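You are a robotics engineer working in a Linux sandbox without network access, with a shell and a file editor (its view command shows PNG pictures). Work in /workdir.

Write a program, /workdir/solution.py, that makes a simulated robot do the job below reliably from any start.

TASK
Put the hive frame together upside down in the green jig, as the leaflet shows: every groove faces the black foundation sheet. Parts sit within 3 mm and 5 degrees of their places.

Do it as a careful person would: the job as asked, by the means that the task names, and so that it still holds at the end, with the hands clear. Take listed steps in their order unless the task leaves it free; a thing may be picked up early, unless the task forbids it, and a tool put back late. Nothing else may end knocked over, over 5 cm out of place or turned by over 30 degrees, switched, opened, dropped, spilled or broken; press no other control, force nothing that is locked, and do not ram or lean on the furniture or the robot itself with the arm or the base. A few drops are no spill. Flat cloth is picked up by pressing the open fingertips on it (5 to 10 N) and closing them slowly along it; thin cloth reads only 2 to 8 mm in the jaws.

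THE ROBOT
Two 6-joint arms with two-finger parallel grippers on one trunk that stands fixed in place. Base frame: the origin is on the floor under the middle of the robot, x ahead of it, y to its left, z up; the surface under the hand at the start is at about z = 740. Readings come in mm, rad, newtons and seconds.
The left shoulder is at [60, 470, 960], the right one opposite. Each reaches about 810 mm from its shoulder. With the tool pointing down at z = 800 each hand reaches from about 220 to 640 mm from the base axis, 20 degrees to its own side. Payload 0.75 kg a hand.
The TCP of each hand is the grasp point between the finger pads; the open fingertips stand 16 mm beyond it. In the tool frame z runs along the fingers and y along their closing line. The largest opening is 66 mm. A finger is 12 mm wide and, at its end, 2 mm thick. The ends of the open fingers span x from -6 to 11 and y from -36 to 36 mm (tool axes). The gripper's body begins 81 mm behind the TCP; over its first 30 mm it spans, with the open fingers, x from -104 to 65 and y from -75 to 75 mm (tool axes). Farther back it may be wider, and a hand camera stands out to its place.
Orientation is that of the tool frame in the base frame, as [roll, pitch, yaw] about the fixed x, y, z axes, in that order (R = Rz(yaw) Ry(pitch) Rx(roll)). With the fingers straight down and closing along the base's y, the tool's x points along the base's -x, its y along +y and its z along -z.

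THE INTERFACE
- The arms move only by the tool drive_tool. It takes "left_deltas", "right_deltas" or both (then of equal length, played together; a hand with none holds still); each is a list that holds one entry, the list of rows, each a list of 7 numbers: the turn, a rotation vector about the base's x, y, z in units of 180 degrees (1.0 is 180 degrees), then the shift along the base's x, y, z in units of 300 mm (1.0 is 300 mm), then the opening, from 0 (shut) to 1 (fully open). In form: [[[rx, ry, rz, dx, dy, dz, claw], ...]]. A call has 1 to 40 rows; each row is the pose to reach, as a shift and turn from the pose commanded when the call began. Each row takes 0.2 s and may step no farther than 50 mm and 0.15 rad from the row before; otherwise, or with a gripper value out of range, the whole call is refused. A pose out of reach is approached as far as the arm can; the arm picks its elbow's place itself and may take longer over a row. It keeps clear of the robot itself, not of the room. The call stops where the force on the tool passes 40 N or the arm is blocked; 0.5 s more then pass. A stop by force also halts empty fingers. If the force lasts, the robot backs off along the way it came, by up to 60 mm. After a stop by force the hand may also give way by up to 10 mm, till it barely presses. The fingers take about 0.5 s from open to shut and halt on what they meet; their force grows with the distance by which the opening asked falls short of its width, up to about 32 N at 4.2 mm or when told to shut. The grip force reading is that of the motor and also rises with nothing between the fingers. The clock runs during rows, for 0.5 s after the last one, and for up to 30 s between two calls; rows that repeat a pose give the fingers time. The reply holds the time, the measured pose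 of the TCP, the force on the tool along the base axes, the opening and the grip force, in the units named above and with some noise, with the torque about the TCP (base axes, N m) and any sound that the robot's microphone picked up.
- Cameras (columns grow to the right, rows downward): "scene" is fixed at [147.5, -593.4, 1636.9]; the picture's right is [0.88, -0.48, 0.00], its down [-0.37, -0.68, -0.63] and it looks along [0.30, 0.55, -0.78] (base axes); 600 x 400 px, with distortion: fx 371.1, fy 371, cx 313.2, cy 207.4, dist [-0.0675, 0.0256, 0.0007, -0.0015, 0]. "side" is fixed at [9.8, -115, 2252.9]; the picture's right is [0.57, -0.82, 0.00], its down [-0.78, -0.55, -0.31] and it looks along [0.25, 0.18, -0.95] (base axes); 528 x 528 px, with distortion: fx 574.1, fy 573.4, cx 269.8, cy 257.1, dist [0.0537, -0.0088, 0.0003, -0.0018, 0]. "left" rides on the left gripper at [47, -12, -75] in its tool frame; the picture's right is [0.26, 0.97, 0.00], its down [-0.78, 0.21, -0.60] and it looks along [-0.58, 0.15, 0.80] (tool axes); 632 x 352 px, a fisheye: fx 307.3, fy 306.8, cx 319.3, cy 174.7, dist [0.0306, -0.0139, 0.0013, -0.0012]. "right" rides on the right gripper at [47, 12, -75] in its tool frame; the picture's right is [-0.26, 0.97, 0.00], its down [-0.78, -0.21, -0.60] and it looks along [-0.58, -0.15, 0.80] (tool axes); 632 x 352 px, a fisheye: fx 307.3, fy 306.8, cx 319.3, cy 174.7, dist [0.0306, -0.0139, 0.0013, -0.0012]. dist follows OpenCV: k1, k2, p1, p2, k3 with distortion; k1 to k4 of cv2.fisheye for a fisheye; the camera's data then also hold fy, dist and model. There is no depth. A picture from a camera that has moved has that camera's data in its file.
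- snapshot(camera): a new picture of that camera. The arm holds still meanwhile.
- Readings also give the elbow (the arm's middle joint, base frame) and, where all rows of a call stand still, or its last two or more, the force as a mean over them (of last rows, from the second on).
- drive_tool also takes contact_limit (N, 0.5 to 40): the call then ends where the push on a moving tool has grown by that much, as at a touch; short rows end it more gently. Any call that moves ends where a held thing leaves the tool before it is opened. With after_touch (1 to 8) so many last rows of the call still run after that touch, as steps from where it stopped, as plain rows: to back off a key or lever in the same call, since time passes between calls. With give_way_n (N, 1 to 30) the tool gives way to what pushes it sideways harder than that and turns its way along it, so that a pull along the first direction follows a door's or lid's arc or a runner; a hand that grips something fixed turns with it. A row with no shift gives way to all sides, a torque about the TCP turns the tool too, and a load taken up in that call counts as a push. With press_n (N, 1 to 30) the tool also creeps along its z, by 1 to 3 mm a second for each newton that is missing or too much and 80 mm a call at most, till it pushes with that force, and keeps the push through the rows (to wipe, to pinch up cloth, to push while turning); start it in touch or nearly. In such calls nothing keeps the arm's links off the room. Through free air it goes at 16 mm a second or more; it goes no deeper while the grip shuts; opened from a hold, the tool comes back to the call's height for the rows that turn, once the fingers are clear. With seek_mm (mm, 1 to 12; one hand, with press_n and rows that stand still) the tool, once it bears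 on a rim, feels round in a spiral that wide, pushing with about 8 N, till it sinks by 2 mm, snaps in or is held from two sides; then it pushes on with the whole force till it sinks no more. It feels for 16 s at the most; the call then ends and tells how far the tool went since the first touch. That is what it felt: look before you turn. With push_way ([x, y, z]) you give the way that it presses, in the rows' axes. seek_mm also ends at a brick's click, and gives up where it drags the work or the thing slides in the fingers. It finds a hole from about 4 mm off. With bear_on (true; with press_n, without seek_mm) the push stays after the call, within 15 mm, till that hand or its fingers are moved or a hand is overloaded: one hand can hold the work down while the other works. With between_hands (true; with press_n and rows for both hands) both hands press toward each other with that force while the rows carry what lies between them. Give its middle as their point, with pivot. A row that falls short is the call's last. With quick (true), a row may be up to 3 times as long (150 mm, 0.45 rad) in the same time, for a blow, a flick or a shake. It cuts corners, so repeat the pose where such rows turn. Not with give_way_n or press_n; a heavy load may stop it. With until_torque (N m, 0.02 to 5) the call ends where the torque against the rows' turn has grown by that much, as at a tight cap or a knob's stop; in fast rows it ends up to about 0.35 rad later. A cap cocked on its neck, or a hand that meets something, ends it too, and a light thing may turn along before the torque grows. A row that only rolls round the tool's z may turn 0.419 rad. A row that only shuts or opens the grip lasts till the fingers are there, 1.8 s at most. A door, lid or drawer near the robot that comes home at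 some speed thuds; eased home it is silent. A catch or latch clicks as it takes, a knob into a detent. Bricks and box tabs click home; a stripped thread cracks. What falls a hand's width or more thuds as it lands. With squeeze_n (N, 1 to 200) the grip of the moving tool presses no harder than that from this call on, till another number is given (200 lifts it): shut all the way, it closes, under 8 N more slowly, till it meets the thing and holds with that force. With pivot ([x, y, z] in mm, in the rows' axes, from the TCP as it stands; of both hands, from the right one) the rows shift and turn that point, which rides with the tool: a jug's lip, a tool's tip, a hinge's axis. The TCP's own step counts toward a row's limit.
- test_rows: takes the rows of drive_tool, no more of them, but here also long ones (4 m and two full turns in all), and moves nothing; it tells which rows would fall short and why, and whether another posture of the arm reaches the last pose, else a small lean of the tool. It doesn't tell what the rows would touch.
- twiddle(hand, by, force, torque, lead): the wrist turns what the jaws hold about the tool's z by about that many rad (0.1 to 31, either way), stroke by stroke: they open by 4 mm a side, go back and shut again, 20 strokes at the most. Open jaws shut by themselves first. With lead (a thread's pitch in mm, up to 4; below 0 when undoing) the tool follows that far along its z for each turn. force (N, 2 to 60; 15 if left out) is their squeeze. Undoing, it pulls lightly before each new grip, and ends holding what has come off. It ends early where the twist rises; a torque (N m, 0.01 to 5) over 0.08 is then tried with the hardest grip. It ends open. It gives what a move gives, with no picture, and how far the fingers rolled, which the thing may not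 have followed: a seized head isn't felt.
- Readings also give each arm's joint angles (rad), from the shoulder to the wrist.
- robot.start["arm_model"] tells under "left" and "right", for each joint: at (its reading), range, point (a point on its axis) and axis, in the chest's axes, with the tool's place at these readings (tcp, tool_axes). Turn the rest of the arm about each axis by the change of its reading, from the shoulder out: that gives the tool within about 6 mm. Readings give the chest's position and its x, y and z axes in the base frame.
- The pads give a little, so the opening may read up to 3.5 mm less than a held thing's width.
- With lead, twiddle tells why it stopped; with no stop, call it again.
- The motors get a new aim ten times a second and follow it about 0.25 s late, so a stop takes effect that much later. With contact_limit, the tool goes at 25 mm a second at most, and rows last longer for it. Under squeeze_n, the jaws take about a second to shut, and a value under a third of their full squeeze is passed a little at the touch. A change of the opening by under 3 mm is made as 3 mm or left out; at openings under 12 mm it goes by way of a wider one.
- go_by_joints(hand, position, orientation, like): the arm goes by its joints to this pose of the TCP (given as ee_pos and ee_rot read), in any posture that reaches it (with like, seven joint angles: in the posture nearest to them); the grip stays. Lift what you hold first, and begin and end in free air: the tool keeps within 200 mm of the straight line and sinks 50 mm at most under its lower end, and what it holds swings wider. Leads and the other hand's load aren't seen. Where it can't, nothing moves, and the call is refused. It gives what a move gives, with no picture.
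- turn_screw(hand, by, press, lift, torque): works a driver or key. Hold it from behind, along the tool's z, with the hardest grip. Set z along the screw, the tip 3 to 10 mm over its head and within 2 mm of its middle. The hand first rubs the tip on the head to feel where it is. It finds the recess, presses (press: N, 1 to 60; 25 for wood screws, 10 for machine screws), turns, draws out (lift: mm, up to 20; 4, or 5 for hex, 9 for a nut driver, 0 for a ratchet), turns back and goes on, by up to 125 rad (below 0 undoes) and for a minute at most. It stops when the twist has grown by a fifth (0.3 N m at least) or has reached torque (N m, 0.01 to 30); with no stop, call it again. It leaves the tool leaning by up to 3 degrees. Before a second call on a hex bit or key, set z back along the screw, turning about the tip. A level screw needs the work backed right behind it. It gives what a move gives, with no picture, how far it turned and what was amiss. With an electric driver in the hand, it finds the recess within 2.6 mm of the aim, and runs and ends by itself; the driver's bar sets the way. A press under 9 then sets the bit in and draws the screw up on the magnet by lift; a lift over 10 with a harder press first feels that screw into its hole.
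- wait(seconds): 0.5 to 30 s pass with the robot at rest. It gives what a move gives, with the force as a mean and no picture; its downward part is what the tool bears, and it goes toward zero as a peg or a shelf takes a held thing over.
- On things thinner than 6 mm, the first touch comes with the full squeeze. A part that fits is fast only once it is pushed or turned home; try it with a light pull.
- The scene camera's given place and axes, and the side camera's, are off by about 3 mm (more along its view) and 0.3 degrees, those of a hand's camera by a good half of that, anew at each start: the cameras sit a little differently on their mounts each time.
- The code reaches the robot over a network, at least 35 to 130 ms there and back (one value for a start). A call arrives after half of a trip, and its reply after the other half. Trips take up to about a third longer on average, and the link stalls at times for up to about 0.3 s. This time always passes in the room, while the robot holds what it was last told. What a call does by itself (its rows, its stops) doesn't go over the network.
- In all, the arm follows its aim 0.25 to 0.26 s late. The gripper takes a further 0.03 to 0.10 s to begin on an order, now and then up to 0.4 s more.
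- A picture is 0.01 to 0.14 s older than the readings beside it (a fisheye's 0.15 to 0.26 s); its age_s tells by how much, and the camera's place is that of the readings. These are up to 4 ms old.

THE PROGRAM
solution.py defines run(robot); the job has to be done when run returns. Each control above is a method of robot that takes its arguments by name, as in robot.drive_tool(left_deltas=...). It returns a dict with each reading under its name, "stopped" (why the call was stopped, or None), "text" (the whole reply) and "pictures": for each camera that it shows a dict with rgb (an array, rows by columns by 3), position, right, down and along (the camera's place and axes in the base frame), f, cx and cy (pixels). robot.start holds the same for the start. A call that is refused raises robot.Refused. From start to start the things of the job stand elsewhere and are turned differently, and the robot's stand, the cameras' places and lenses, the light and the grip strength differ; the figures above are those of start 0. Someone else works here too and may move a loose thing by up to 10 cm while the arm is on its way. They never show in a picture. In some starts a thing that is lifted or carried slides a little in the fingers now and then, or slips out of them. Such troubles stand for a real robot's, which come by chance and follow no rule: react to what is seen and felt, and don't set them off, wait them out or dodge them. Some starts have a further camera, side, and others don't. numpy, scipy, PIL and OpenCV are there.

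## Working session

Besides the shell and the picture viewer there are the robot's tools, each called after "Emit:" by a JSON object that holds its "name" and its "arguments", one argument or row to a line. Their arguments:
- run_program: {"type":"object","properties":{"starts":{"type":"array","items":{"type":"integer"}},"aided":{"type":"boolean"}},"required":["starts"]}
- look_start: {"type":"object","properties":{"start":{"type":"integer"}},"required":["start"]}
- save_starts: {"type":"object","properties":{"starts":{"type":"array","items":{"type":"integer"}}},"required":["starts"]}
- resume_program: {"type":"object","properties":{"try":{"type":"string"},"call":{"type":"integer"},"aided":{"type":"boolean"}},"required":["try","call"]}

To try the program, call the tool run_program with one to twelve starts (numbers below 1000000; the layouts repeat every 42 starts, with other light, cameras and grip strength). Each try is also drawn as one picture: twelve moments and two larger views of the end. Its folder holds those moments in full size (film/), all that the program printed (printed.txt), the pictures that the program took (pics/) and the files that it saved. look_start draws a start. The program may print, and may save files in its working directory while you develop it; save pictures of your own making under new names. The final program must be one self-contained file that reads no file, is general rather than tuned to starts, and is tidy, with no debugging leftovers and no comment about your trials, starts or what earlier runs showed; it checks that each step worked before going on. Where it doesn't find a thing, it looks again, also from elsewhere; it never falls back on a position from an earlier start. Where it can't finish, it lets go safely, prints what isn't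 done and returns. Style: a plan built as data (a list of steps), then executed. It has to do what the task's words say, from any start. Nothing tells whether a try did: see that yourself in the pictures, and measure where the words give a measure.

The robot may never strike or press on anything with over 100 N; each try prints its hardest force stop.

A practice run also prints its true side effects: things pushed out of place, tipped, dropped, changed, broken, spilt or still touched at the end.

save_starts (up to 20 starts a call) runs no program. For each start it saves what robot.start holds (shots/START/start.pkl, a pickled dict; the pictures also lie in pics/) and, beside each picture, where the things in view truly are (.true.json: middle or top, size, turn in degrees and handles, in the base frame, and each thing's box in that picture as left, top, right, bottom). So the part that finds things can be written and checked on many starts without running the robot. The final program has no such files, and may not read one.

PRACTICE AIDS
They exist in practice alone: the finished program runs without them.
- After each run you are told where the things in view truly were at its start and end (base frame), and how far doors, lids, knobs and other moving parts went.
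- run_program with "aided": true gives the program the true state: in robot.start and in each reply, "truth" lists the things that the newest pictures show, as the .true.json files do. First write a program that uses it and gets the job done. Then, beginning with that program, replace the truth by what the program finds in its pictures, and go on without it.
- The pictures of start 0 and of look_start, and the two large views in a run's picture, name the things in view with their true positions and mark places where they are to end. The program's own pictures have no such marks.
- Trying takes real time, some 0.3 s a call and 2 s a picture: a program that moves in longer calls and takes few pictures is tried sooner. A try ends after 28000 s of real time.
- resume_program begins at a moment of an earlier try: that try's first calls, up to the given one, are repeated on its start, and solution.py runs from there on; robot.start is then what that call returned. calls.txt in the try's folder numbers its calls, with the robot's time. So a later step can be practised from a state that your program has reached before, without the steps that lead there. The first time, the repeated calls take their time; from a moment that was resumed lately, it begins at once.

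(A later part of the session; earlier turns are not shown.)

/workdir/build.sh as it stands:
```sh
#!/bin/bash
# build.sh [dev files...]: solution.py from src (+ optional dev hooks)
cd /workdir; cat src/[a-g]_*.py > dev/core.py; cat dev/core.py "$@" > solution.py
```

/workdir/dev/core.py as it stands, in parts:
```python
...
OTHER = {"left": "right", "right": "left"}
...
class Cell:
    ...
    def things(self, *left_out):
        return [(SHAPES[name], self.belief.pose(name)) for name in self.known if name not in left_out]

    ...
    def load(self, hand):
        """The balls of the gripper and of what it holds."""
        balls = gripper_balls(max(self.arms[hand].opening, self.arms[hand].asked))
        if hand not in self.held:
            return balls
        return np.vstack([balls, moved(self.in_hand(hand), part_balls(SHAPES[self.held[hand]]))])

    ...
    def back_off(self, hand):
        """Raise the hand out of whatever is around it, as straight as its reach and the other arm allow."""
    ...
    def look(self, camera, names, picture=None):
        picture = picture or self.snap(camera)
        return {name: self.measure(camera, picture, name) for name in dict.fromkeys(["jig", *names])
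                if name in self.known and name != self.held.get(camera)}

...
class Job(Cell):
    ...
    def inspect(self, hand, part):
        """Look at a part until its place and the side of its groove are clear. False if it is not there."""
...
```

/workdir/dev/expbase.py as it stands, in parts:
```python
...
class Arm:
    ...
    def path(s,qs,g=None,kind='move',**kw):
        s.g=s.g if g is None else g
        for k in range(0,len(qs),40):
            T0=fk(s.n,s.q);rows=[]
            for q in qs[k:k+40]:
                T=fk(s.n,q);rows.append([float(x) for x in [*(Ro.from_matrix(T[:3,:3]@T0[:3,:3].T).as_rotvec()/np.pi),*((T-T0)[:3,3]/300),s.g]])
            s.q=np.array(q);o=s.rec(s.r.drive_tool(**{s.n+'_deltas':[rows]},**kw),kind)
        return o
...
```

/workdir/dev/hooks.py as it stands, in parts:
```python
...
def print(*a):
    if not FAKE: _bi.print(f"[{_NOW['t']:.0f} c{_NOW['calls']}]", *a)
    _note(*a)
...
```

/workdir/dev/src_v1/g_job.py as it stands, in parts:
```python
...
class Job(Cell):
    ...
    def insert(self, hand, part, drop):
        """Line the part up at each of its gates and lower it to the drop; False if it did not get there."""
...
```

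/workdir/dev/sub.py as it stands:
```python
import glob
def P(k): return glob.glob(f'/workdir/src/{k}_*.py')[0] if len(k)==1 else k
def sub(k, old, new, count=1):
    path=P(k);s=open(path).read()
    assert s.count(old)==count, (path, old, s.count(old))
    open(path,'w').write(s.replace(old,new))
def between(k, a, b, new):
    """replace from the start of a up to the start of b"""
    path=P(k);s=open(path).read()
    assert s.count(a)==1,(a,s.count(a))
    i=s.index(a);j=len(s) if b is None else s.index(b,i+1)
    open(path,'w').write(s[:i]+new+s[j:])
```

View /workdir/view/a.png

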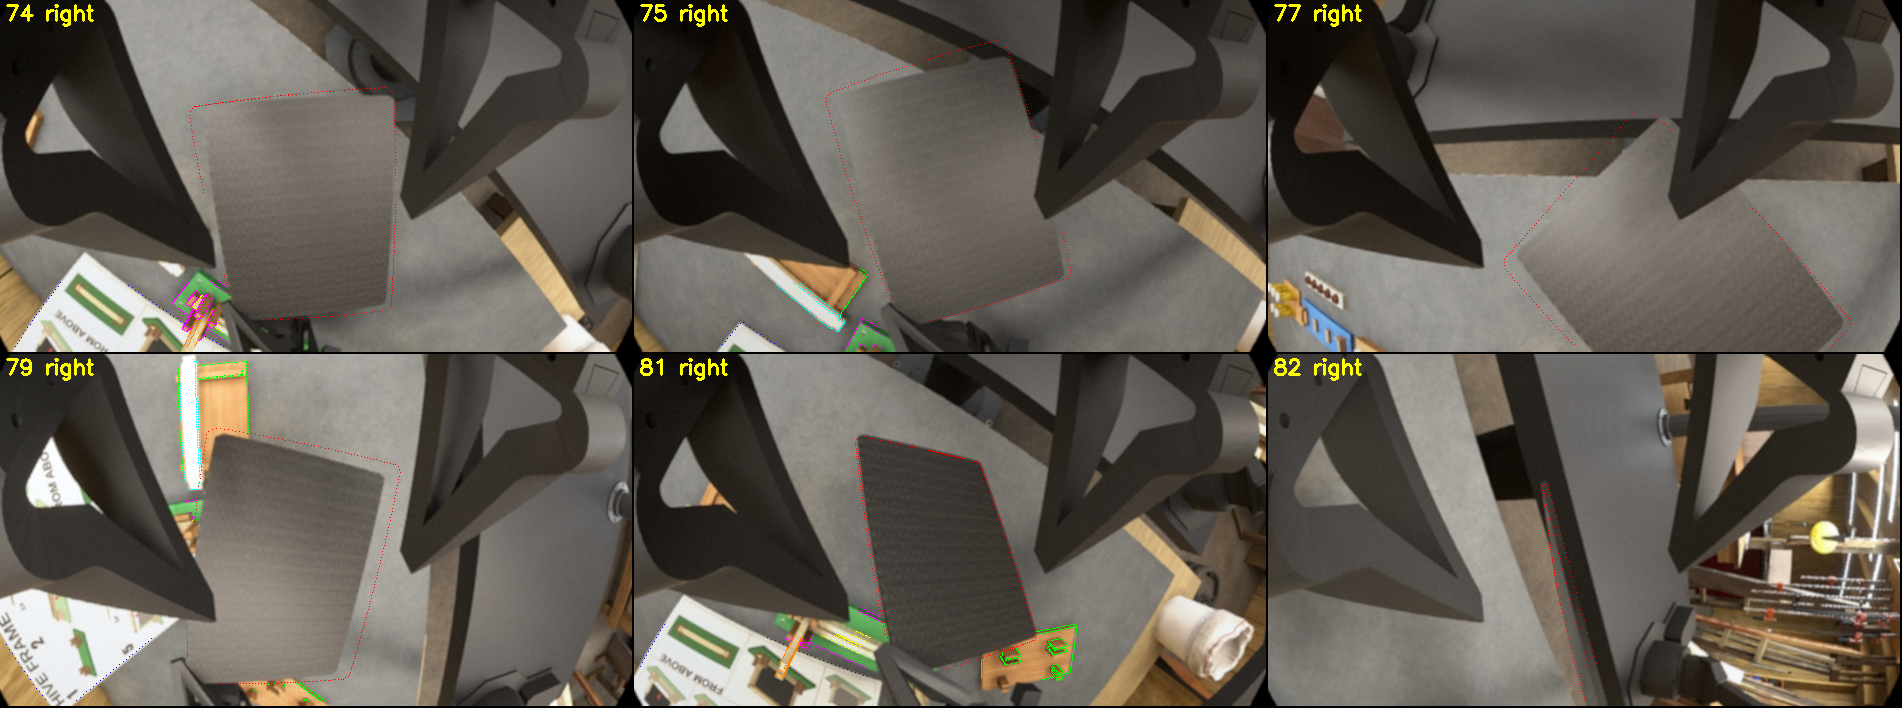

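```bash
cd /workdir; grep -n "" runs/036_start371/trace.txt | sed -n '/c301\]/,/c388\] seated/p' | grep -v "jig: \|top bar: " | cut -c1-220 | head -120; python3 - <<'E'
import pickle
M=pickle.load(open('/workdir/runs/036_start371/mov.pkl','rb'))
last=None
for m in M:
    if 150<=m['call']<=400:
        tr=m.get('truth') or m.get('read',{}).get('truth')
        for t in tr or []:
            if 'end' in str(t.get('name')):
                s=(t['name'],t['centre'],t.get('yaw'),t.get('tilt'))
                if last is None: last={}
                k=t['centre'][1]>130
                if last.get(k)!=s: print(m['call'],s); last[k]=s
E
```

```text
372:[ 733.6 c301]       #81 right end bar B: True n71 m0.87 f0.99 s1 moved [-0.3 -0.2  0. ] g12.0
373:[ 733.6 c301]       #81 right sheet: True n232 m0.43 f0.85 s0 | n217 m0.41 f0.87 s8 | n221 m0.46 f0.87 s4 | n225 m0.99 f0.98 s6 moved [ 3.  -9.9  9.8] g1.0
374:[ 733.6 c301]     inspect -> True (0.9s cpu)
375:[ 733.6 c301]   close_in right sheet G(p=[-22.  -0. 130.] z=[ 0.  0. -1.] x=[1. 0. 0.] w=3.0 c=0.46)
376:[ 746.5 c304]       #82 right sheet: True n126 m0.93 f0.95 s2 moved [-0.4 -0.1 -0.1] g1.0
377:[ 766.2 c314]     creep right True q3 1.27 turn [ 0.3 -0.5 -0. ] (14.0 -37.4 21) (12.4 -33.2 17) (10.4 -27.6 17) (8.5 -24.2 11) (7.8 -18.0 12) (5.1 -13.2 9) (3.2 -9.4 4) (2.1 -3.1 2) (0.7 0.0 1)
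378:[ 766.2 c314]     grip right sheet 3.0 0
379:[ 767.9 c315]       grip -> True (0.0s cpu)
380:[ 767.9 c315]   let_go left 2.8
381:[ 771.7 c317] choose_hand_over right sheet inf
382:[ 771.7 c317]   choose_hand_over -> (G(p=[-84.  -0. 128.] z=[1. 0. 0.] x=[ 0.  0. -1.] w=3.0 c=3.82), T[370.  131.4 893.8]) (1.0s cpu)
383:[ 771.7 c317] hand_over right sheet G(p=[-84.  -0. 128.] z=[1. 0. 0.] x=[ 0.  0. -1.] w=3.0 c=3.82) T[370.  131.4 893.8]
384:[ 783.2 c319]   inspect left sheet
387:[ 791.5 c322]       #83 left end bar B: True n67 m0.75 f1.00 s0 moved [ 0.1  0.1 -0.1] g12.0
388:[ 791.5 c322]       #83 left sheet: True n205 m0.95 f1.00 s2 moved [ 1.3  0.2 -2.4] g1.0
389:[ 791.5 c322]     inspect -> True (0.6s cpu)
390:[ 791.5 c322]   close_in left sheet G(p=[-84.  -0. 128.] z=[1. 0. 0.] x=[ 0.  0. -1.] w=3.0 c=3.82)
393:[ 797.2 c324]       #84 left end bar B: True n36 m0.91 f1.00 s0 moved [-0.  0.  0.] g12.0
394:[ 797.2 c324]       #84 left sheet: True n46 m0.87 f0.98 s0 moved [-0.3  0.1 -0.2] g1.0
395:[ 816.8 c334]     creep left True q3 1.04 turn [-0.1  0.1  0.2] (8.8 21.9 36) (6.0 18.6 33) (5.0 15.9 30) (4.6 14.3 23) (3.1 10.0 21) (2.8 8.5 16) (1.6 6.2 11) (0.7 3.4 6) (0.3 0.4 0)
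396:[ 816.8 c334]     grip left sheet 3.0 0
397:[ 818.4 c335]       grip -> True (0.0s cpu)
398:[ 818.4 c335]   let_go right 2.8
399:[ 822.5 c337] choose_hand_over left sheet 2.7
400:[ 822.5 c337]   choose_hand_over -> None (0.4s cpu)
401:[ 822.5 c337] put left sheet Way(c=2.68 s=3 roll=0.00 drop=50)
402:[ 830.8 c339]   watch right sheet 0.5 4
405:[ 838.7 c342]       #86 right end bar A: False n68 m0.27 f0.69 s1 | n76 m0.58 f0.67 s2 moved [0. 0. 0.] g10.0
406:[ 838.7 c342]       #86 right end bar B: True n53 m0.86 f1.00 s1 moved [ 0.1 -0.2  0.1] g12.0
407:[ 838.7 c342]       #86 right sheet: True n177 m0.94 f1.00 s2 moved [ 0.3 -0.7  1.2] g1.0
410:[ 844.7 c344]       #87 right end bar A: True n131 m0.15 f0.89 s3 | n141 m0.76 f1.00 s10 moved [-5.2  1.3 -1.2] g10.0
411:[ 844.7 c344]       #87 right end bar B: True n72 m0.82 f1.00 s1 moved [ 0.1 -0.2 -0. ] g12.0
412:[ 844.7 c344]       #87 right sheet: True n103 m0.98 f0.93 s1 moved [0.3 0.3 0.2] g1.0
414:[ 849.1 c346]       #88 right end bar A: True n102 m0.89 f1.00 s4 moved [ 1.   2.1 -2.1] g10.0
415:[ 849.1 c346]       #88 right end bar B: True n89 m0.78 f1.00 s1 moved [ 0.1 -0.  -0. ] g12.0
416:[ 849.1 c346]       #88 right sheet: True n171 m0.96 f0.99 s0 moved [-0.1 -0.  -0. ] g1.0
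417:[ 849.1 c346]     watch -> True (4.1s cpu)
418:[ 849.1 c346]   lower left sheet Way(c=2.27 s=0 roll=0.00 drop=50)
419:[ 860.3 c351]     creep left True q3 0.84 turn [ 0.1 -0.5 -0. ] (-0.4 1.2 16) (0.2 -0.0 13) (0.4 -0.1 8) (0.4 0.5 4) (0.2 0.1 -1)
421:[ 860.3 c353]       #90 right end bar A: True n96 m0.88 f1.00 s1 moved [ 0.2  0.3 -0.2] g10.0
422:[ 860.3 c353]       #90 right end bar B: True n87 m0.83 f1.00 s0 moved [ 0. -0. -0.] g12.0
423:[ 860.3 c353]       #90 right sheet: True n172 m0.97 f1.00 s2 moved [ 0.4 -0.6 -0.4] g1.0
424:[ 897.4 c371]     creep left True q3 0.80 turn [ 0.3 -0.1 -0. ] (0.0 0.3 79) (0.2 0.2 72) (0.4 0.3 67) (-0.4 0.6 59) (-0.1 0.1 53) (-0.3 -0.3 48) (-0.1 -0.2 43) (-0.3 0.1 36) (-0.7 0.2 29) (-0.2 0.3 24) (-0.7 0.1 13)
425:[ 897.4 c372]       #91 left end bar A: None n29 m0.21 f0.59 s2 | n29 m0.24 f0.59 s1 moved [0. 0. 0.] g10.0
426:[ 897.4 c372]     watch right sheet 1.0 2
429:[ 909.6 c375]         #92 right end bar A: True n74 m0.19 f0.55 s1 | n47 m0.80 f0.99 s8 moved [4.4 2.6 1.6] g10.0
430:[ 909.6 c375]         #92 right end bar B: True n89 m0.94 f1.00 s1 moved [ 0.2  0.5 -0.2] g12.0
431:[ 909.6 c375]         #92 right sheet: True n146 m0.86 f0.89 s1 moved [ 0.3  0.2 -0.4] g1.0
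434:[ 923.6 c378]         #93 right end bar A: True n59 m0.51 f1.00 s6 | n59 m0.74 f1.00 s3 moved [ 4.7 -2.   2.1] g10.0
435:[ 923.6 c378]         #93 right end bar B: True n90 m0.88 f1.00 s1 moved [ 0.4 -0.1 -0.1] g12.0
436:[ 923.6 c378]         #93 right sheet: None n69 m0.63 f0.59 s2 moved [0. 0. 0.] g1.0
437:[ 923.6 c378]       watch -> True (2.5s cpu)
438:[ 923.6 c378]     height sheet
439:[ 923.6 c378]       height -> 45.8 (0.0s cpu)
440:[ 923.6 c378]     lower -> True (3.0s cpu)
441:[ 923.6 c378]   height sheet
442:[ 923.6 c378]     height -> 45.8 (0.0s cpu)
443:[ 923.6 c378]   let_go left 2.8
444:[ 928.0 c381]     #94 left end bar A: True n29 m0.60 f1.00 s3 | n30 m0.61 f1.00 s1 moved [ 1.9  0.5 -1.4] g10.0
445:[ 928.0 c381]   watch right sheet 0.5 3
448:[ 931.4 c383]       #95 right end bar A: None n93 m0.51 f0.53 s2 | n98 m0.48 f0.48 s1 moved [0. 0. 0.] g10.0
449:[ 931.4 c383]       #95 right end bar B: True n109 m0.79 f0.95 s1 moved [ 0.   0.2 -0.1] g12.0
450:[ 931.4 c383]       #95 right sheet: True n103 m0.89 f0.97 s4 moved [ 5.9 -1.4 -0.7] g1.0
453:[ 934.7 c385]       #96 right end bar A: True n73 m0.68 f0.80 s1 | n77 m0.73 f0.80 s1 moved [-0.6 -0.4  0.2] g10.0
454:[ 934.7 c385]       #96 right end bar B: True n89 m0.88 f1.00 s0 moved [-0.   0.  -0.1] g12.0
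455:[ 934.7 c385]       #96 right sheet: True n143 m0.66 f0.74 s17 | n123 m0.59 f0.70 s4 | n95 m0.80 f0.84 s0 moved [-5.2  2.  -2.3] g1.0
458:[ 946.8 c388]       #97 right end bar A: True n76 m0.69 f0.85 s2 | n83 m0.59 f0.75 s1 moved [-1.4 -0.4  0.7] g10.0
459:[ 946.8 c388]       #97 right end bar B: True n39 m0.65 f0.99 s0 | n31 m0.59 f0.97 s0 moved [0.  0.1 0. ] g12.0
460:[ 946.8 c388]       #97 right sheet: True n172 m0.86 f0.93 s6 moved [-2.3 -2.3 -7.6] g1.0
461:[ 946.8 c388]     watch -> True (3.1s cpu)
462:[ 946.8 c388] seated? sheet False [-3.1 -1.7 11.7] 1.4 deg
150 ('frame end bar', [641.0, 177.0, 834.0], 0.0, 0)
150 ('frame end bar', [551.0, 340.0, 829.0], -57.0, 0)
151 ('frame end bar', [641.0, 177.0, 834.0], 0.0, 0)
151 ('frame end bar', [551.0, 340.0, 829.0], -57.0, 0)
152 ('frame end bar', [641.0, 177.0, 834.0], 0.0, 0)
152 ('frame end bar', [551.0, 340.0, 829.0], -57.0, 0)
153 ('frame end bar', [641.0, 177.0, 834.0], 0.0, 0)
153 ('frame end bar', [551.0, 340.0, 829.0], -57.0, 0)
154 ('frame end bar', [641.0, 177.0, 834.0], 0.0, 0)
154 ('frame end bar', [551.0, 340.0, 829.0], -57.0, 0)
155 ('frame end bar', [641.0, 177.0, 834.0], 0.0, 0)
155 ('frame end bar', [551.0, 340.0, 829.0], -57.0, 0)
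156 ('frame end bar', [641.0, 177.0, 834.0], 0.0, 0)
156 ('frame end bar', [551.0, 340.0, 829.0], -57.0, 0)
157 ('frame end bar', [641.0, 177.0, 834.0], 0.0, 0)
157 ('frame end bar', [551.0, 340.0, 829.0], -57.0, 0)
158 ('frame end bar', [641.0, 177.0, 834.0], 0.0, 0)
158 ('frame end bar', [551.0, 340.0, 829.0], -57.0, 0)
159 ('frame end bar', [641.0, 177.0, 834.0], 0.0, 0)
159 ('frame end bar', [551.0, 340.0, 829.0], -57.0, 0)
160 ('frame end bar', [641.0, 177.0, 834.0], 0.0, 0)
160 ('frame end bar', [551.0, 340.0, 829.0], -57.0, 0)
161 ('frame end bar', [641.0, 177.0, 834.0], 0.0, 0)
161 ('frame end bar', [551.0, 340.0, 829.0], -57.0, 0)
162 ('frame end bar', [641.0, 177.0, 834.0], 0.0, 0)
162 ('frame end bar', [551.0, 340.0, 829.0], -57.0, 0)
163 ('frame end bar', [641.0, 177.0, 834.0], 0.0, 0)
163 ('frame end bar', [551.0, 340.0, 829.0], -57.0, 0)
164 ('frame end bar', [641.0, 177.0, 834.0], 0.0, 0)
164 ('frame end bar', [551.0, 340.0, 829.0], -57.0, 0)
165 ('frame end bar', [641.0, 177.0, 834.0], 0.0, 0)
165 ('frame end bar', [551.0, 340.0, 829.0], -57.0, 0)
166 ('frame end bar', [641.0, 177.0, 834.0], 0.0, 0)
166 ('frame end bar', [551.0, 340.0, 829.0], -57.0, 0)
167 ('frame end bar', [641.0, 177.0, 834.0], 0.0, 0)
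167 ('frame end bar', [551.0, 340.0, 829.0], -57.0, 0)
168 ('frame end bar', [641.0, 177.0, 834.0], 0.0, 0)
168 ('frame end bar', [551.0, 340.0, 829.0], -57.0, 0)
169 ('frame end bar', [641.0, 177.0, 834.0], 0.0, 0)
169 ('frame end bar', [551.0, 340.0, 829.0], -57.0, 0)
170 ('frame end bar', [641.0, 177.0, 834.0], 0.0, 0)
170 ('frame end bar', [551.0, 340.0, 830.0], -57.0, 0)
171 ('frame end bar', [641.0, 177.0, 834.0], 0.0, 0)
171 ('frame end bar', [551.0, 340.0, 881.0], -57.0, 0)
172 ('frame end bar', [641.0, 177.0, 834.0], 0.0, 0)
172 ('frame end bar', [551.0, 340.0, 881.0], -57.0, 0)
173 ('frame end bar', [641.0, 177.0, 834.0], 0.0, 0)
173 ('frame end bar', [551.0, 340.0, 881.0], -57.0, 0)
174 ('frame end bar', [641.0, 177.0, 834.0], 0.0, 0)
174 ('frame end bar', [550.0, 341.0, 881.0], -57.0, 0)
175 ('frame end bar', [641.0, 177.0, 834.0], 0.0, 0)
175 ('frame end bar', [353.0, -31.0, 913.0], -83.0, 47)
176 ('frame end bar', [353.0, -32.0, 915.0], -83.0, 48)
178 ('frame end bar', [353.0, -33.0, 917.0], -83.0, 48)
180 ('frame end bar', [353.0, -33.0, 918.0], -83.0, 48)
182 ('frame end bar', [354.0, -33.0, 919.0], -83.0, 48)
183 ('frame end bar', [354.0, -33.0, 920.0], -83.0, 48)
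184 ('frame end bar', [354.0, -34.0, 920.0], -83.0, 48)
185 ('frame end bar', [354.0, -34.0, 921.0], -83.0, 48)
187 ('frame end bar', [354.0, -34.0, 922.0], -83.0, 48)
190 ('frame end bar', [354.0, -34.0, 922.0], -83.0, 49)
191 ('frame end bar', [354.0, -34.0, 922.0], -83.0, 48)
194 ('frame end bar', [644.0, -19.0, 925.0], -179.0, 1)
197 ('frame end bar', [645.0, -19.0, 925.0], -179.0, 1)
199 ('frame end bar', [645.0, -18.0, 925.0], -179.0, 1)
203 ('frame end bar', [645.0, -18.0, 924.0], -179.0, 1)
205 ('frame end bar', [642.0, -17.0, 919.0], -179.0, 1)
206 ('frame end bar', [640.0, -20.0, 909.0], -180.0, 0)
207 ('frame end bar', [641.0, -18.0, 909.0], -179.0, 1)
208 ('frame end bar', [641.0, -18.0, 904.0], -179.0, 0)
209 ('frame end bar', [641.0, -18.0, 897.0], -180.0, 0)
212 ('frame end bar', [642.0, -18.0, 901.0], -180.0, 1)
213 ('frame end bar', [641.0, -19.0, 893.0], -180.0, 0)
214 ('frame end bar', [641.0, -18.0, 887.0], -180.0, 0)
215 ('frame end bar', [640.0, -18.0, 881.0], -180.0, 0)
216 ('frame end bar', [641.0, -18.0, 879.0], -180.0, 1)
217 ('frame end bar', [641.0, -18.0, 871.0], -180.0, 0)
218 ('frame end bar', [641.0, -18.0, 868.0], -180.0, 0)
219 ('frame end bar', [640.0, -18.0, 859.0], -180.0, 0)
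220 ('frame end bar', [641.0, -18.0, 856.0], -180.0, 0)
221 ('frame end bar', [642.0, -18.0, 854.0], -180.0, 1)
222 ('frame end bar', [640.0, -18.0, 848.0], -180.0, 0)
223 ('frame end bar', [641.0, 178.0, 834.0], 0.0, 0)
223 ('frame end bar', [641.0, -18.0, 847.0], -180.0, 1)
224 ('frame end bar', [641.0, -18.0, 845.0], -180.0, 1)
225 ('frame end bar', [640.0, -18.0, 841.0], -180.0, 1)
226 ('frame end bar', [640.0, -18.0, 837.0], -180.0, 1)
227 ('frame end bar', [640.0, -18.0, 836.0], -180.0, 0)
228 ('frame end bar', [640.0, -18.0, 835.0], -180.0, 0)
229 ('frame end bar', [641.0, -18.0, 836.0], -180.0, 1)
230 ('frame end bar', [641.0, -18.0, 836.0], -180.0, 0)
231 ('frame end bar', [640.0, -18.0, 835.0], -180.0, 0)
234 ('frame end bar', [640.0, -19.0, 835.0], -180.0, 0)
237 ('frame end bar', [640.0, -18.0, 835.0], -180.0, 0)
238 ('frame end bar', [640.0, -18.0, 834.0], -180.0, 0)
265 ('frame end bar', [633.0, 177.0, 836.0], 0.0, 6)
267 ('frame end bar', [634.0, 177.0, 836.0], 0.0, 5)
269 ('frame end bar', [634.0, 178.0, 836.0], 0.0, 5)
358 ('frame end bar', [641.0, 179.0, 835.0], 0.0, 1)
360 ('frame end bar', [640.0, -18.0, 835.0], -180.0, 0)
361 ('frame end bar', [640.0, -18.0, 834.0], -180.0, 0)
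363 ('frame end bar', [640.0, -18.0, 835.0], -180.0, 0)
369 ('frame end bar', [641.0, 180.0, 835.0], 0.0, 2)
369 ('frame end bar', [640.0, -19.0, 835.0], -180.0, 0)
370 ('frame end bar', [641.0, 179.0, 835.0], 0.0, 1)
370 ('frame end bar', [640.0, -19.0, 835.0], -180.0, 1)
371 ('frame end bar', [641.0, 180.0, 835.0], 0.0, 2)
379 ('frame end bar', [641.0, 179.0, 835.0], 0.0, 0)
379 ('frame end bar', [640.0, -19.0, 835.0], 180.0, 0)
```

```bash
cd /workdir; python3 - <<'E'
import sys; sys.path.insert(0,'dev')
from sub import sub
sub('e','''    """A pose for the part at which the other hand can take it over, with its cost; None if there is none."""
''','''    """A pose for the part at which the other hand can take it over, with its cost; None if there is none.

    A broad face is better kept upright: held level, it droops and glares.
    """
''')
sub('e','''    cost, postures = 0.002 * (middles[:, Z] - 900), []
''','''    cost, postures = 0.002 * (middles[:, Z] - 900) + shape.is_broad * 1.2 * turns[:, Z, shape.thin_axis] ** 2, []
''')
sub('b','''        self.thin_axis, self.wide_axis, self.long_axis = np.argsort(self.size)
''','''        self.thin_axis, self.wide_axis, self.long_axis = np.argsort(self.size)
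        self.is_broad = self.size[self.wide_axis] > 100
''')
sub('c','''    if shape.size[shape.wide_axis] > 100:
''','''    if shape.is_broad:
''')
sub('c','''size < size.max() if np.median(size) < 100 else size > size.min()''','''size > size.min() if shape.is_broad else size < size.max()''')
sub('g','''        if not self.inspect(OTHER[hand], part):
            self.back_off(hand)
        elif''','''        if not self.inspect(OTHER[hand], part):
            self.back_off(hand)
            for camera in self.fixed_cameras:
                self.look(camera, [part])
        elif''')
sub('g','''        """Let the other hand see how the part sits in the fingers, and raise it if it still hangs between things."""''','''        """See how the part sits in the fingers, and raise it if it still hangs between things."""''')
E
./build.sh dev/hooks.py; awk 'length>120' dev/core.py; grep -h -A1 "inspect -> False" runs/03[0-6]_*/trace.txt | grep -c back_off;  grep -h "lift_clear" runs/03[0-6]_*/trace.txt | wc -l
```

```text
25
174
```

Emit:
{"name": "run_program", "arguments": {
  "starts": [371,662,664,665,668,670,630,631,632,633,634,635],
  "aided": true
}}

```text
start 371: the program ran to its end; ended at 986 s after 455 calls; force stops 0; side effects: none; picture: runs/037_start371/film.png
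truly, at the start (base frame, mm): frame top bar middle [534.0, -187.0, 769.0], turned -96.0 degrees; frame end bar middle [497.0, 424.0, 829.0], turned -55.0 degrees; frame end bar middle [555.0, 342.0, 829.0], turned -55.0 degrees; foundation sheet middle [579.0, 421.0, 820.0], turned -55.0 degrees; frame bottom bar middle [593.0, -193.0, 765.0], turned -96.0 degrees; queen cell cup middle [610.0, -595.0, 769.0], turned -90.0 degrees; cell bar middle [525.0, -810.0, 751.0], turned -90.0 degrees; queen cell cup middle [610.0, -545.0, 769.0], turned -90.0 degrees; queen cell cup middle [610.0, -495.0, 769.0], turned -90.0 degrees; cup rack middle [640.0, -545.0, 750.0], turned -90.0 degrees; queen cell cup middle [670.0, -570.0, 769.0], turned -90.0 degrees; queen cell cup middle [670.0, -520.0, 769.0], turned -90.0 degrees; frame parts rack middle [551.0, 400.0, 761.0], turned -55.0 degrees
truly, at the end (base frame, mm): frame top bar middle [641.0, 80.0, 764.0], turned -90.0 degrees; frame end bar middle [641.0, 178.0, 834.0], turned 0.0 degrees; frame end bar middle [641.0, -18.0, 834.0], turned -180.0 degrees; foundation sheet middle [641.0, 81.0, 837.0], turned -90.0 degrees; frame bottom bar middle [641.0, 80.0, 909.0], turned -90.0 degrees; frame parts rack middle [553.0, 402.0, 761.0], turned -55.0 degrees; queen cell cup middle [610.0, -495.0, 769.0], turned -90.0 degrees
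[353 c172] Trying to stand the left end bar on it: the end bar A did not go in.
[986 c455] The frame is together.

start 662: the program ran to its end; ended at 958 s after 413 calls; force stops 0; side effects: none; picture: runs/037_start662/film.png
truly, at the start (base frame, mm): frame top bar middle [504.0, -279.0, 769.0], turned -80.0 degrees; frame end bar middle [508.0, 422.0, 829.0], turned -66.0 degrees; frame end bar middle [548.0, 330.0, 829.0], turned -66.0 degrees; foundation sheet middle [588.0, 402.0, 820.0], turned -66.0 degrees; frame bottom bar middle [563.0, -268.0, 765.0], turned -80.0 degrees
truly, at the end (base frame, mm): frame top bar middle [540.0, 80.0, 764.0], turned -90.0 degrees; frame end bar middle [540.0, 178.0, 834.0], turned 0.0 degrees; frame end bar middle [540.0, -19.0, 834.0], turned 180.0 degrees; foundation sheet middle [540.0, 79.0, 837.0], turned -90.0 degrees; frame bottom bar middle [540.0, 79.0, 909.0], turned -90.0 degrees; queen cell cup middle [510.0, -495.0, 769.0], turned -90.0 degrees; bar rest middle [534.0, -274.0, 750.0], turned -80.0 degrees; frame parts rack middle [556.0, 388.0, 761.0], turned -66.0 degrees; queen cell cup middle [510.0, -545.0, 769.0], turned -90.0 degrees; queen cell cup middle [570.0, -520.0, 769.0], turned -90.0 degrees
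[958 c413] The frame is together.

start 664: the program ran to its end; ended at 775 s after 357 calls; force stops 0; side effects: none; picture: runs/037_start664/film.png
truly, at the start (base frame, mm): frame top bar middle [436.0, -279.0, 769.0], turned -115.0 degrees; frame end bar middle [459.0, 333.0, 829.0], turned -64.0 degrees; frame end bar middle [502.0, 242.0, 829.0], turned -64.0 degrees; foundation sheet middle [539.0, 316.0, 820.0], turned -64.0 degrees; frame bottom bar middle [491.0, -304.0, 765.0], turned -115.0 degrees; frame parts rack middle [508.0, 300.0, 761.0], turned -64.0 degrees; bar rest middle [463.0, -292.0, 750.0], turned -115.0 degrees
truly, at the end (base frame, mm): frame top bar middle [541.0, 30.0, 764.0], turned -90.0 degrees; frame end bar middle [541.0, 128.0, 834.0], turned 0.0 degrees; frame end bar middle [541.0, -68.0, 834.0], turned 180.0 degrees; foundation sheet middle [541.0, 29.0, 837.0], turned -90.0 degrees; frame bottom bar middle [541.0, 31.0, 909.0], turned -90.0 degrees; bar rest middle [463.0, -292.0, 750.0], turned -115.0 degrees; frame parts rack middle [508.0, 301.0, 761.0], turned -64.0 degrees; queen cell cup middle [510.0, -545.0, 769.0], turned -90.0 degrees
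[775 c357] The frame is together.

start 665: the program ran to its end; ended at 802 s after 387 calls; force stops 0; side effects: none; picture: runs/037_start665/film.png
truly, at the start (base frame, mm): frame top bar middle [534.0, -187.0, 769.0], turned -96.0 degrees; frame end bar middle [497.0, 424.0, 829.0], turned -55.0 degrees; frame end bar middle [555.0, 342.0, 829.0], turned -55.0 degrees; foundation sheet middle [579.0, 421.0, 820.0], turned -55.0 degrees; frame bottom bar middle [593.0, -193.0, 765.0], turned -96.0 degrees; queen cell cup middle [610.0, -595.0, 769.0], turned -90.0 degrees; cell bar middle [525.0, -810.0, 751.0], turned -90.0 degrees; queen cell cup middle [610.0, -545.0, 769.0], turned -90.0 degrees; queen cell cup middle [610.0, -495.0, 769.0], turned -90.0 degrees; cup rack middle [640.0, -545.0, 750.0], turned -90.0 degrees; queen cell cup middle [670.0, -570.0, 769.0], turned -90.0 degrees; frame parts rack middle [551.0, 400.0, 761.0], turned -55.0 degrees; queen cell cup middle [670.0, -520.0, 769.0], turned -90.0 degrees
truly, at the end (base frame, mm): frame top bar middle [640.0, 80.0, 764.0], turned -90.0 degrees; frame end bar middle [641.0, 179.0, 834.0], turned 0.0 degrees; frame end bar middle [640.0, -18.0, 834.0], turned 180.0 degrees; foundation sheet middle [641.0, 79.0, 837.0], turned -90.0 degrees; frame bottom bar middle [640.0, 79.0, 909.0], turned -90.0 degrees; frame parts rack middle [551.0, 401.0, 761.0], turned -55.0 degrees; queen cell cup middle [610.0, -495.0, 769.0], turned -90.0 degrees
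[802 c387] The frame is together.

start 668: the program ran to its end; ended at 1090 s after 438 calls; force stops 0; side effects: none; picture: runs/037_start668/film.png
truly, at the start (base frame, mm): frame top bar middle [407.0, -203.0, 769.0], turned -69.0 degrees; frame end bar middle [581.0, 373.0, 829.0], turned -102.0 degrees; frame end bar middle [560.0, 276.0, 829.0], turned -102.0 degrees; foundation sheet middle [634.0, 310.0, 820.0], turned -102.0 degrees; frame bottom bar middle [463.0, -182.0, 765.0], turned -69.0 degrees; bar rest middle [435.0, -192.0, 750.0], turned -69.0 degrees; hive frame leaflet middle [752.0, -60.0, 873.0], turned -78.0 degrees
truly, at the end (base frame, mm): frame top bar middle [540.0, 30.0, 764.0], turned -90.0 degrees; frame end bar middle [539.0, 128.0, 834.0], turned 1.0 degrees; frame end bar middle [540.0, -68.0, 834.0], turned -179.0 degrees; foundation sheet middle [540.0, 30.0, 837.0], turned 91.0 degrees; frame bottom bar middle [540.0, 29.0, 909.0], turned -90.0 degrees; bar rest middle [435.0, -192.0, 750.0], turned -69.0 degrees; queen cell cup middle [510.0, -545.0, 769.0], turned -90.0 degrees; frame parts rack middle [601.0, 319.0, 761.0], turned -100.0 degrees
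[496 c229] Trying to slide in the sheet: the sheet is not where it was.
[516 c233] Trying to slide in the sheet: the sheet is not where it was.
[599 c257] Trying to slide in the sheet: the sheet is not where it was.
[619 c261] Trying to slide in the sheet: the sheet is not where it was.
[691 c282] Trying to slide in the sheet: the sheet is not where it was.
[709 c286] Trying to slide in the sheet: the sheet is not where it was.
[1090 c438] The frame is together.

start 670: the program ran to its end; ended at 831 s after 371 calls; force stops 0; side effects: none; picture: runs/037_start670/film.png
truly, at the start (base frame, mm): frame top bar middle [437.0, -308.0, 769.0], turned -76.0 degrees; frame end bar middle [543.0, 376.0, 829.0], turned -104.0 degrees; frame end bar middle [519.0, 279.0, 829.0], turned -104.0 degrees; foundation sheet middle [594.0, 312.0, 820.0], turned -104.0 degrees; frame bottom bar middle [495.0, -293.0, 765.0], turned -76.0 degrees; bar rest middle [466.0, -301.0, 750.0], turned -76.0 degrees
truly, at the end (base frame, mm): frame top bar middle [540.0, -20.0, 764.0], turned 90.0 degrees; frame end bar middle [539.0, 78.0, 834.0], turned 0.0 degrees; frame end bar middle [540.0, -118.0, 835.0], turned 180.0 degrees; foundation sheet middle [540.0, -20.0, 837.0], turned -90.0 degrees; frame bottom bar middle [540.0, -20.0, 909.0], turned 90.0 degrees; bar rest middle [466.0, -301.0, 750.0], turned -76.0 degrees; frame parts rack middle [560.0, 320.0, 761.0], turned -104.0 degrees
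[830 c371] The frame is together.

start 630: the program ran to its end; ended at 897 s after 397 calls; force stops 0; side effects: none; picture: runs/037_start630/film.png
truly, at the start (base frame, mm): frame top bar middle [455.0, -320.0, 769.0], turned -102.0 degrees; frame end bar middle [540.0, 299.0, 829.0], turned -106.0 degrees; frame end bar middle [512.0, 203.0, 829.0], turned -106.0 degrees; foundation sheet middle [588.0, 233.0, 820.0], turned -106.0 degrees; frame bottom bar middle [513.0, -332.0, 765.0], turned -102.0 degrees; bar rest middle [484.0, -326.0, 750.0], turned -102.0 degrees
truly, at the end (base frame, mm): frame top bar middle [541.0, -20.0, 764.0], turned -90.0 degrees; frame end bar middle [540.0, 79.0, 835.0], turned 0.0 degrees; frame end bar middle [541.0, -118.0, 835.0], turned -180.0 degrees; foundation sheet middle [541.0, -20.0, 837.0], turned -90.0 degrees; frame bottom bar middle [540.0, -21.0, 909.0], turned -90.0 degrees; bar rest middle [484.0, -326.0, 750.0], turned -102.0 degrees; frame parts rack middle [556.0, 243.0, 761.0], turned -107.0 degrees
[897 c397] The frame is together.

start 631: the program ran to its end; ended at 914 s after 399 calls; force stops 0; side effects: none; picture: runs/037_start631/film.png
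truly, at the start (base frame, mm): frame top bar middle [391.0, -316.0, 769.0], turned -60.0 degrees; frame end bar middle [521.0, 271.0, 829.0], turned -60.0 degrees; frame end bar middle [571.0, 184.0, 829.0], turned -60.0 degrees; foundation sheet middle [602.0, 260.0, 820.0], turned -60.0 degrees; frame bottom bar middle [443.0, -286.0, 765.0], turned -60.0 degrees; bar rest middle [417.0, -301.0, 750.0], turned -60.0 degrees; hive frame leaflet middle [718.0, -173.0, 873.0], turned -93.0 degrees
truly, at the end (base frame, mm): frame top bar middle [541.0, -70.0, 764.0], turned 90.0 degrees; frame end bar middle [541.0, 28.0, 834.0], turned 0.0 degrees; frame end bar middle [541.0, -168.0, 834.0], turned 180.0 degrees; foundation sheet middle [541.0, -69.0, 837.0], turned -90.0 degrees; frame bottom bar middle [541.0, -70.0, 909.0], turned -90.0 degrees; bar rest middle [417.0, -301.0, 750.0], turned -60.0 degrees; frame parts rack middle [575.0, 246.0, 761.0], turned -57.0 degrees
[695 c317] Trying to set the bottom bar on top: the bottom bar left the right hand.
[914 c399] The frame is together.

start 632: the program ran to its end; ended at 790 s after 352 calls; force stops 0; side effects: none; picture: runs/037_start632/film.png
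truly, at the start (base frame, mm): frame top bar middle [500.0, -321.0, 769.0], turned -118.0 degrees; frame end bar middle [440.0, 312.0, 829.0], turned -115.0 degrees; frame end bar middle [397.0, 222.0, 829.0], turned -115.0 degrees; foundation sheet middle [477.0, 239.0, 820.0], turned -115.0 degrees; frame bottom bar middle [554.0, -349.0, 765.0], turned -118.0 degrees; frame parts rack middle [445.0, 254.0, 761.0], turned -115.0 degrees; bar rest middle [527.0, -335.0, 750.0], turned -118.0 degrees; hive frame leaflet middle [746.0, -159.0, 873.0], turned -95.0 degrees
truly, at the end (base frame, mm): frame top bar middle [540.0, -70.0, 764.0], turned -90.0 degrees; frame end bar middle [539.0, 28.0, 834.0], turned 0.0 degrees; frame end bar middle [540.0, -168.0, 835.0], turned -180.0 degrees; foundation sheet middle [539.0, -71.0, 837.0], turned -90.0 degrees; frame bottom bar middle [539.0, -71.0, 909.0], turned -90.0 degrees; frame parts rack middle [445.0, 254.0, 761.0], turned -115.0 degrees; bar rest middle [527.0, -335.0, 750.0], turned -118.0 degrees
[790 c352] The frame is together.

start 633: the program ran to its end; ended at 1243 s after 516 calls; force stops 0; side effects: none; picture: runs/037_start633/film.png
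truly, at the start (base frame, mm): frame top bar middle [536.0, -249.0, 769.0], turned -125.0 degrees; frame end bar middle [452.0, 331.0, 829.0], turned -80.0 degrees; frame end bar middle [469.0, 232.0, 829.0], turned -80.0 degrees; foundation sheet middle [525.0, 293.0, 820.0], turned -80.0 degrees; frame bottom bar middle [585.0, -283.0, 765.0], turned -125.0 degrees; frame parts rack middle [490.0, 287.0, 761.0], turned -80.0 degrees; bar rest middle [561.0, -266.0, 750.0], turned -125.0 degrees; hive frame leaflet middle [704.0, 95.0, 873.0], turned -93.0 degrees
truly, at the end (base frame, mm): frame top bar middle [541.0, 30.0, 764.0], turned -90.0 degrees; frame end bar middle [541.0, 128.0, 834.0], turned 0.0 degrees; frame end bar middle [541.0, -68.0, 834.0], turned -180.0 degrees; foundation sheet middle [541.0, 31.0, 837.0], turned -90.0 degrees; frame bottom bar middle [541.0, 30.0, 909.0], turned -90.0 degrees; frame parts rack middle [490.0, 287.0, 761.0], turned -80.0 degrees; bar rest middle [561.0, -266.0, 750.0], turned -125.0 degrees; queen cell cup middle [510.0, -545.0, 769.0], turned -90.0 degrees
[79 c37] Trying to lay in the top bar: the top bar left the right hand.
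[834 c350] Trying to slide in the sheet: the sheet did not go in.
[1145 c472] Trying to set the bottom bar on top: the bottom bar did not go in.
[1243 c516] The frame is together.

start 634: the program ran to its end; ended at 841 s after 381 calls; force stops 0; side effects: none; picture: runs/037_start634/film.png
truly, at the start (base frame, mm): frame top bar middle [571.0, -217.0, 769.0], turned -70.0 degrees; frame end bar middle [444.0, 425.0, 829.0], turned -109.0 degrees; frame end bar middle [411.0, 331.0, 829.0], turned -109.0 degrees; foundation sheet middle [489.0, 357.0, 820.0], turned -109.0 degrees; frame bottom bar middle [627.0, -197.0, 765.0], turned -70.0 degrees; bar rest middle [599.0, -207.0, 750.0], turned -70.0 degrees
truly, at the end (base frame, mm): frame top bar middle [590.0, 130.0, 764.0], turned -90.0 degrees; frame end bar middle [590.0, 228.0, 834.0], turned 0.0 degrees; frame end bar middle [590.0, 32.0, 834.0], turned -180.0 degrees; foundation sheet middle [590.0, 129.0, 837.0], turned 90.0 degrees; frame bottom bar middle [590.0, 130.0, 909.0], turned -90.0 degrees; frame parts rack middle [456.0, 368.0, 761.0], turned -109.0 degrees; queen cell cup middle [560.0, -445.0, 769.0], turned -90.0 degrees; queen cell cup middle [560.0, -495.0, 769.0], turned -90.0 degrees; queen cell cup middle [620.0, -470.0, 769.0], turned -90.0 degrees
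[841 c381] The frame is together.

start 635: the program ran to its end; ended at 758 s after 355 calls; force stops 0; side effects: none; picture: runs/037_start635/film.png
truly, at the start (base frame, mm): frame top bar middle [443.0, -287.0, 769.0], turned -92.0 degrees; frame end bar middle [429.0, 266.0, 829.0], turned -60.0 degrees; frame end bar middle [478.0, 179.0, 829.0], turned -60.0 degrees; foundation sheet middle [510.0, 255.0, 820.0], turned -60.0 degrees; frame bottom bar middle [503.0, -288.0, 765.0], turned -92.0 degrees; frame parts rack middle [480.0, 238.0, 761.0], turned -60.0 degrees; bar rest middle [473.0, -287.0, 750.0], turned -92.0 degrees
truly, at the end (base frame, mm): frame top bar middle [591.0, -20.0, 764.0], turned -90.0 degrees; frame end bar middle [591.0, 78.0, 835.0], turned 0.0 degrees; frame end bar middle [591.0, -118.0, 835.0], turned 180.0 degrees; foundation sheet middle [591.0, -20.0, 837.0], turned -90.0 degrees; frame bottom bar middle [591.0, -19.0, 909.0], turned -90.0 degrees; bar rest middle [473.0, -287.0, 750.0], turned -92.0 degrees; frame parts rack middle [480.0, 238.0, 761.0], turned -60.0 degrees
[758 c355] The frame is together.
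```

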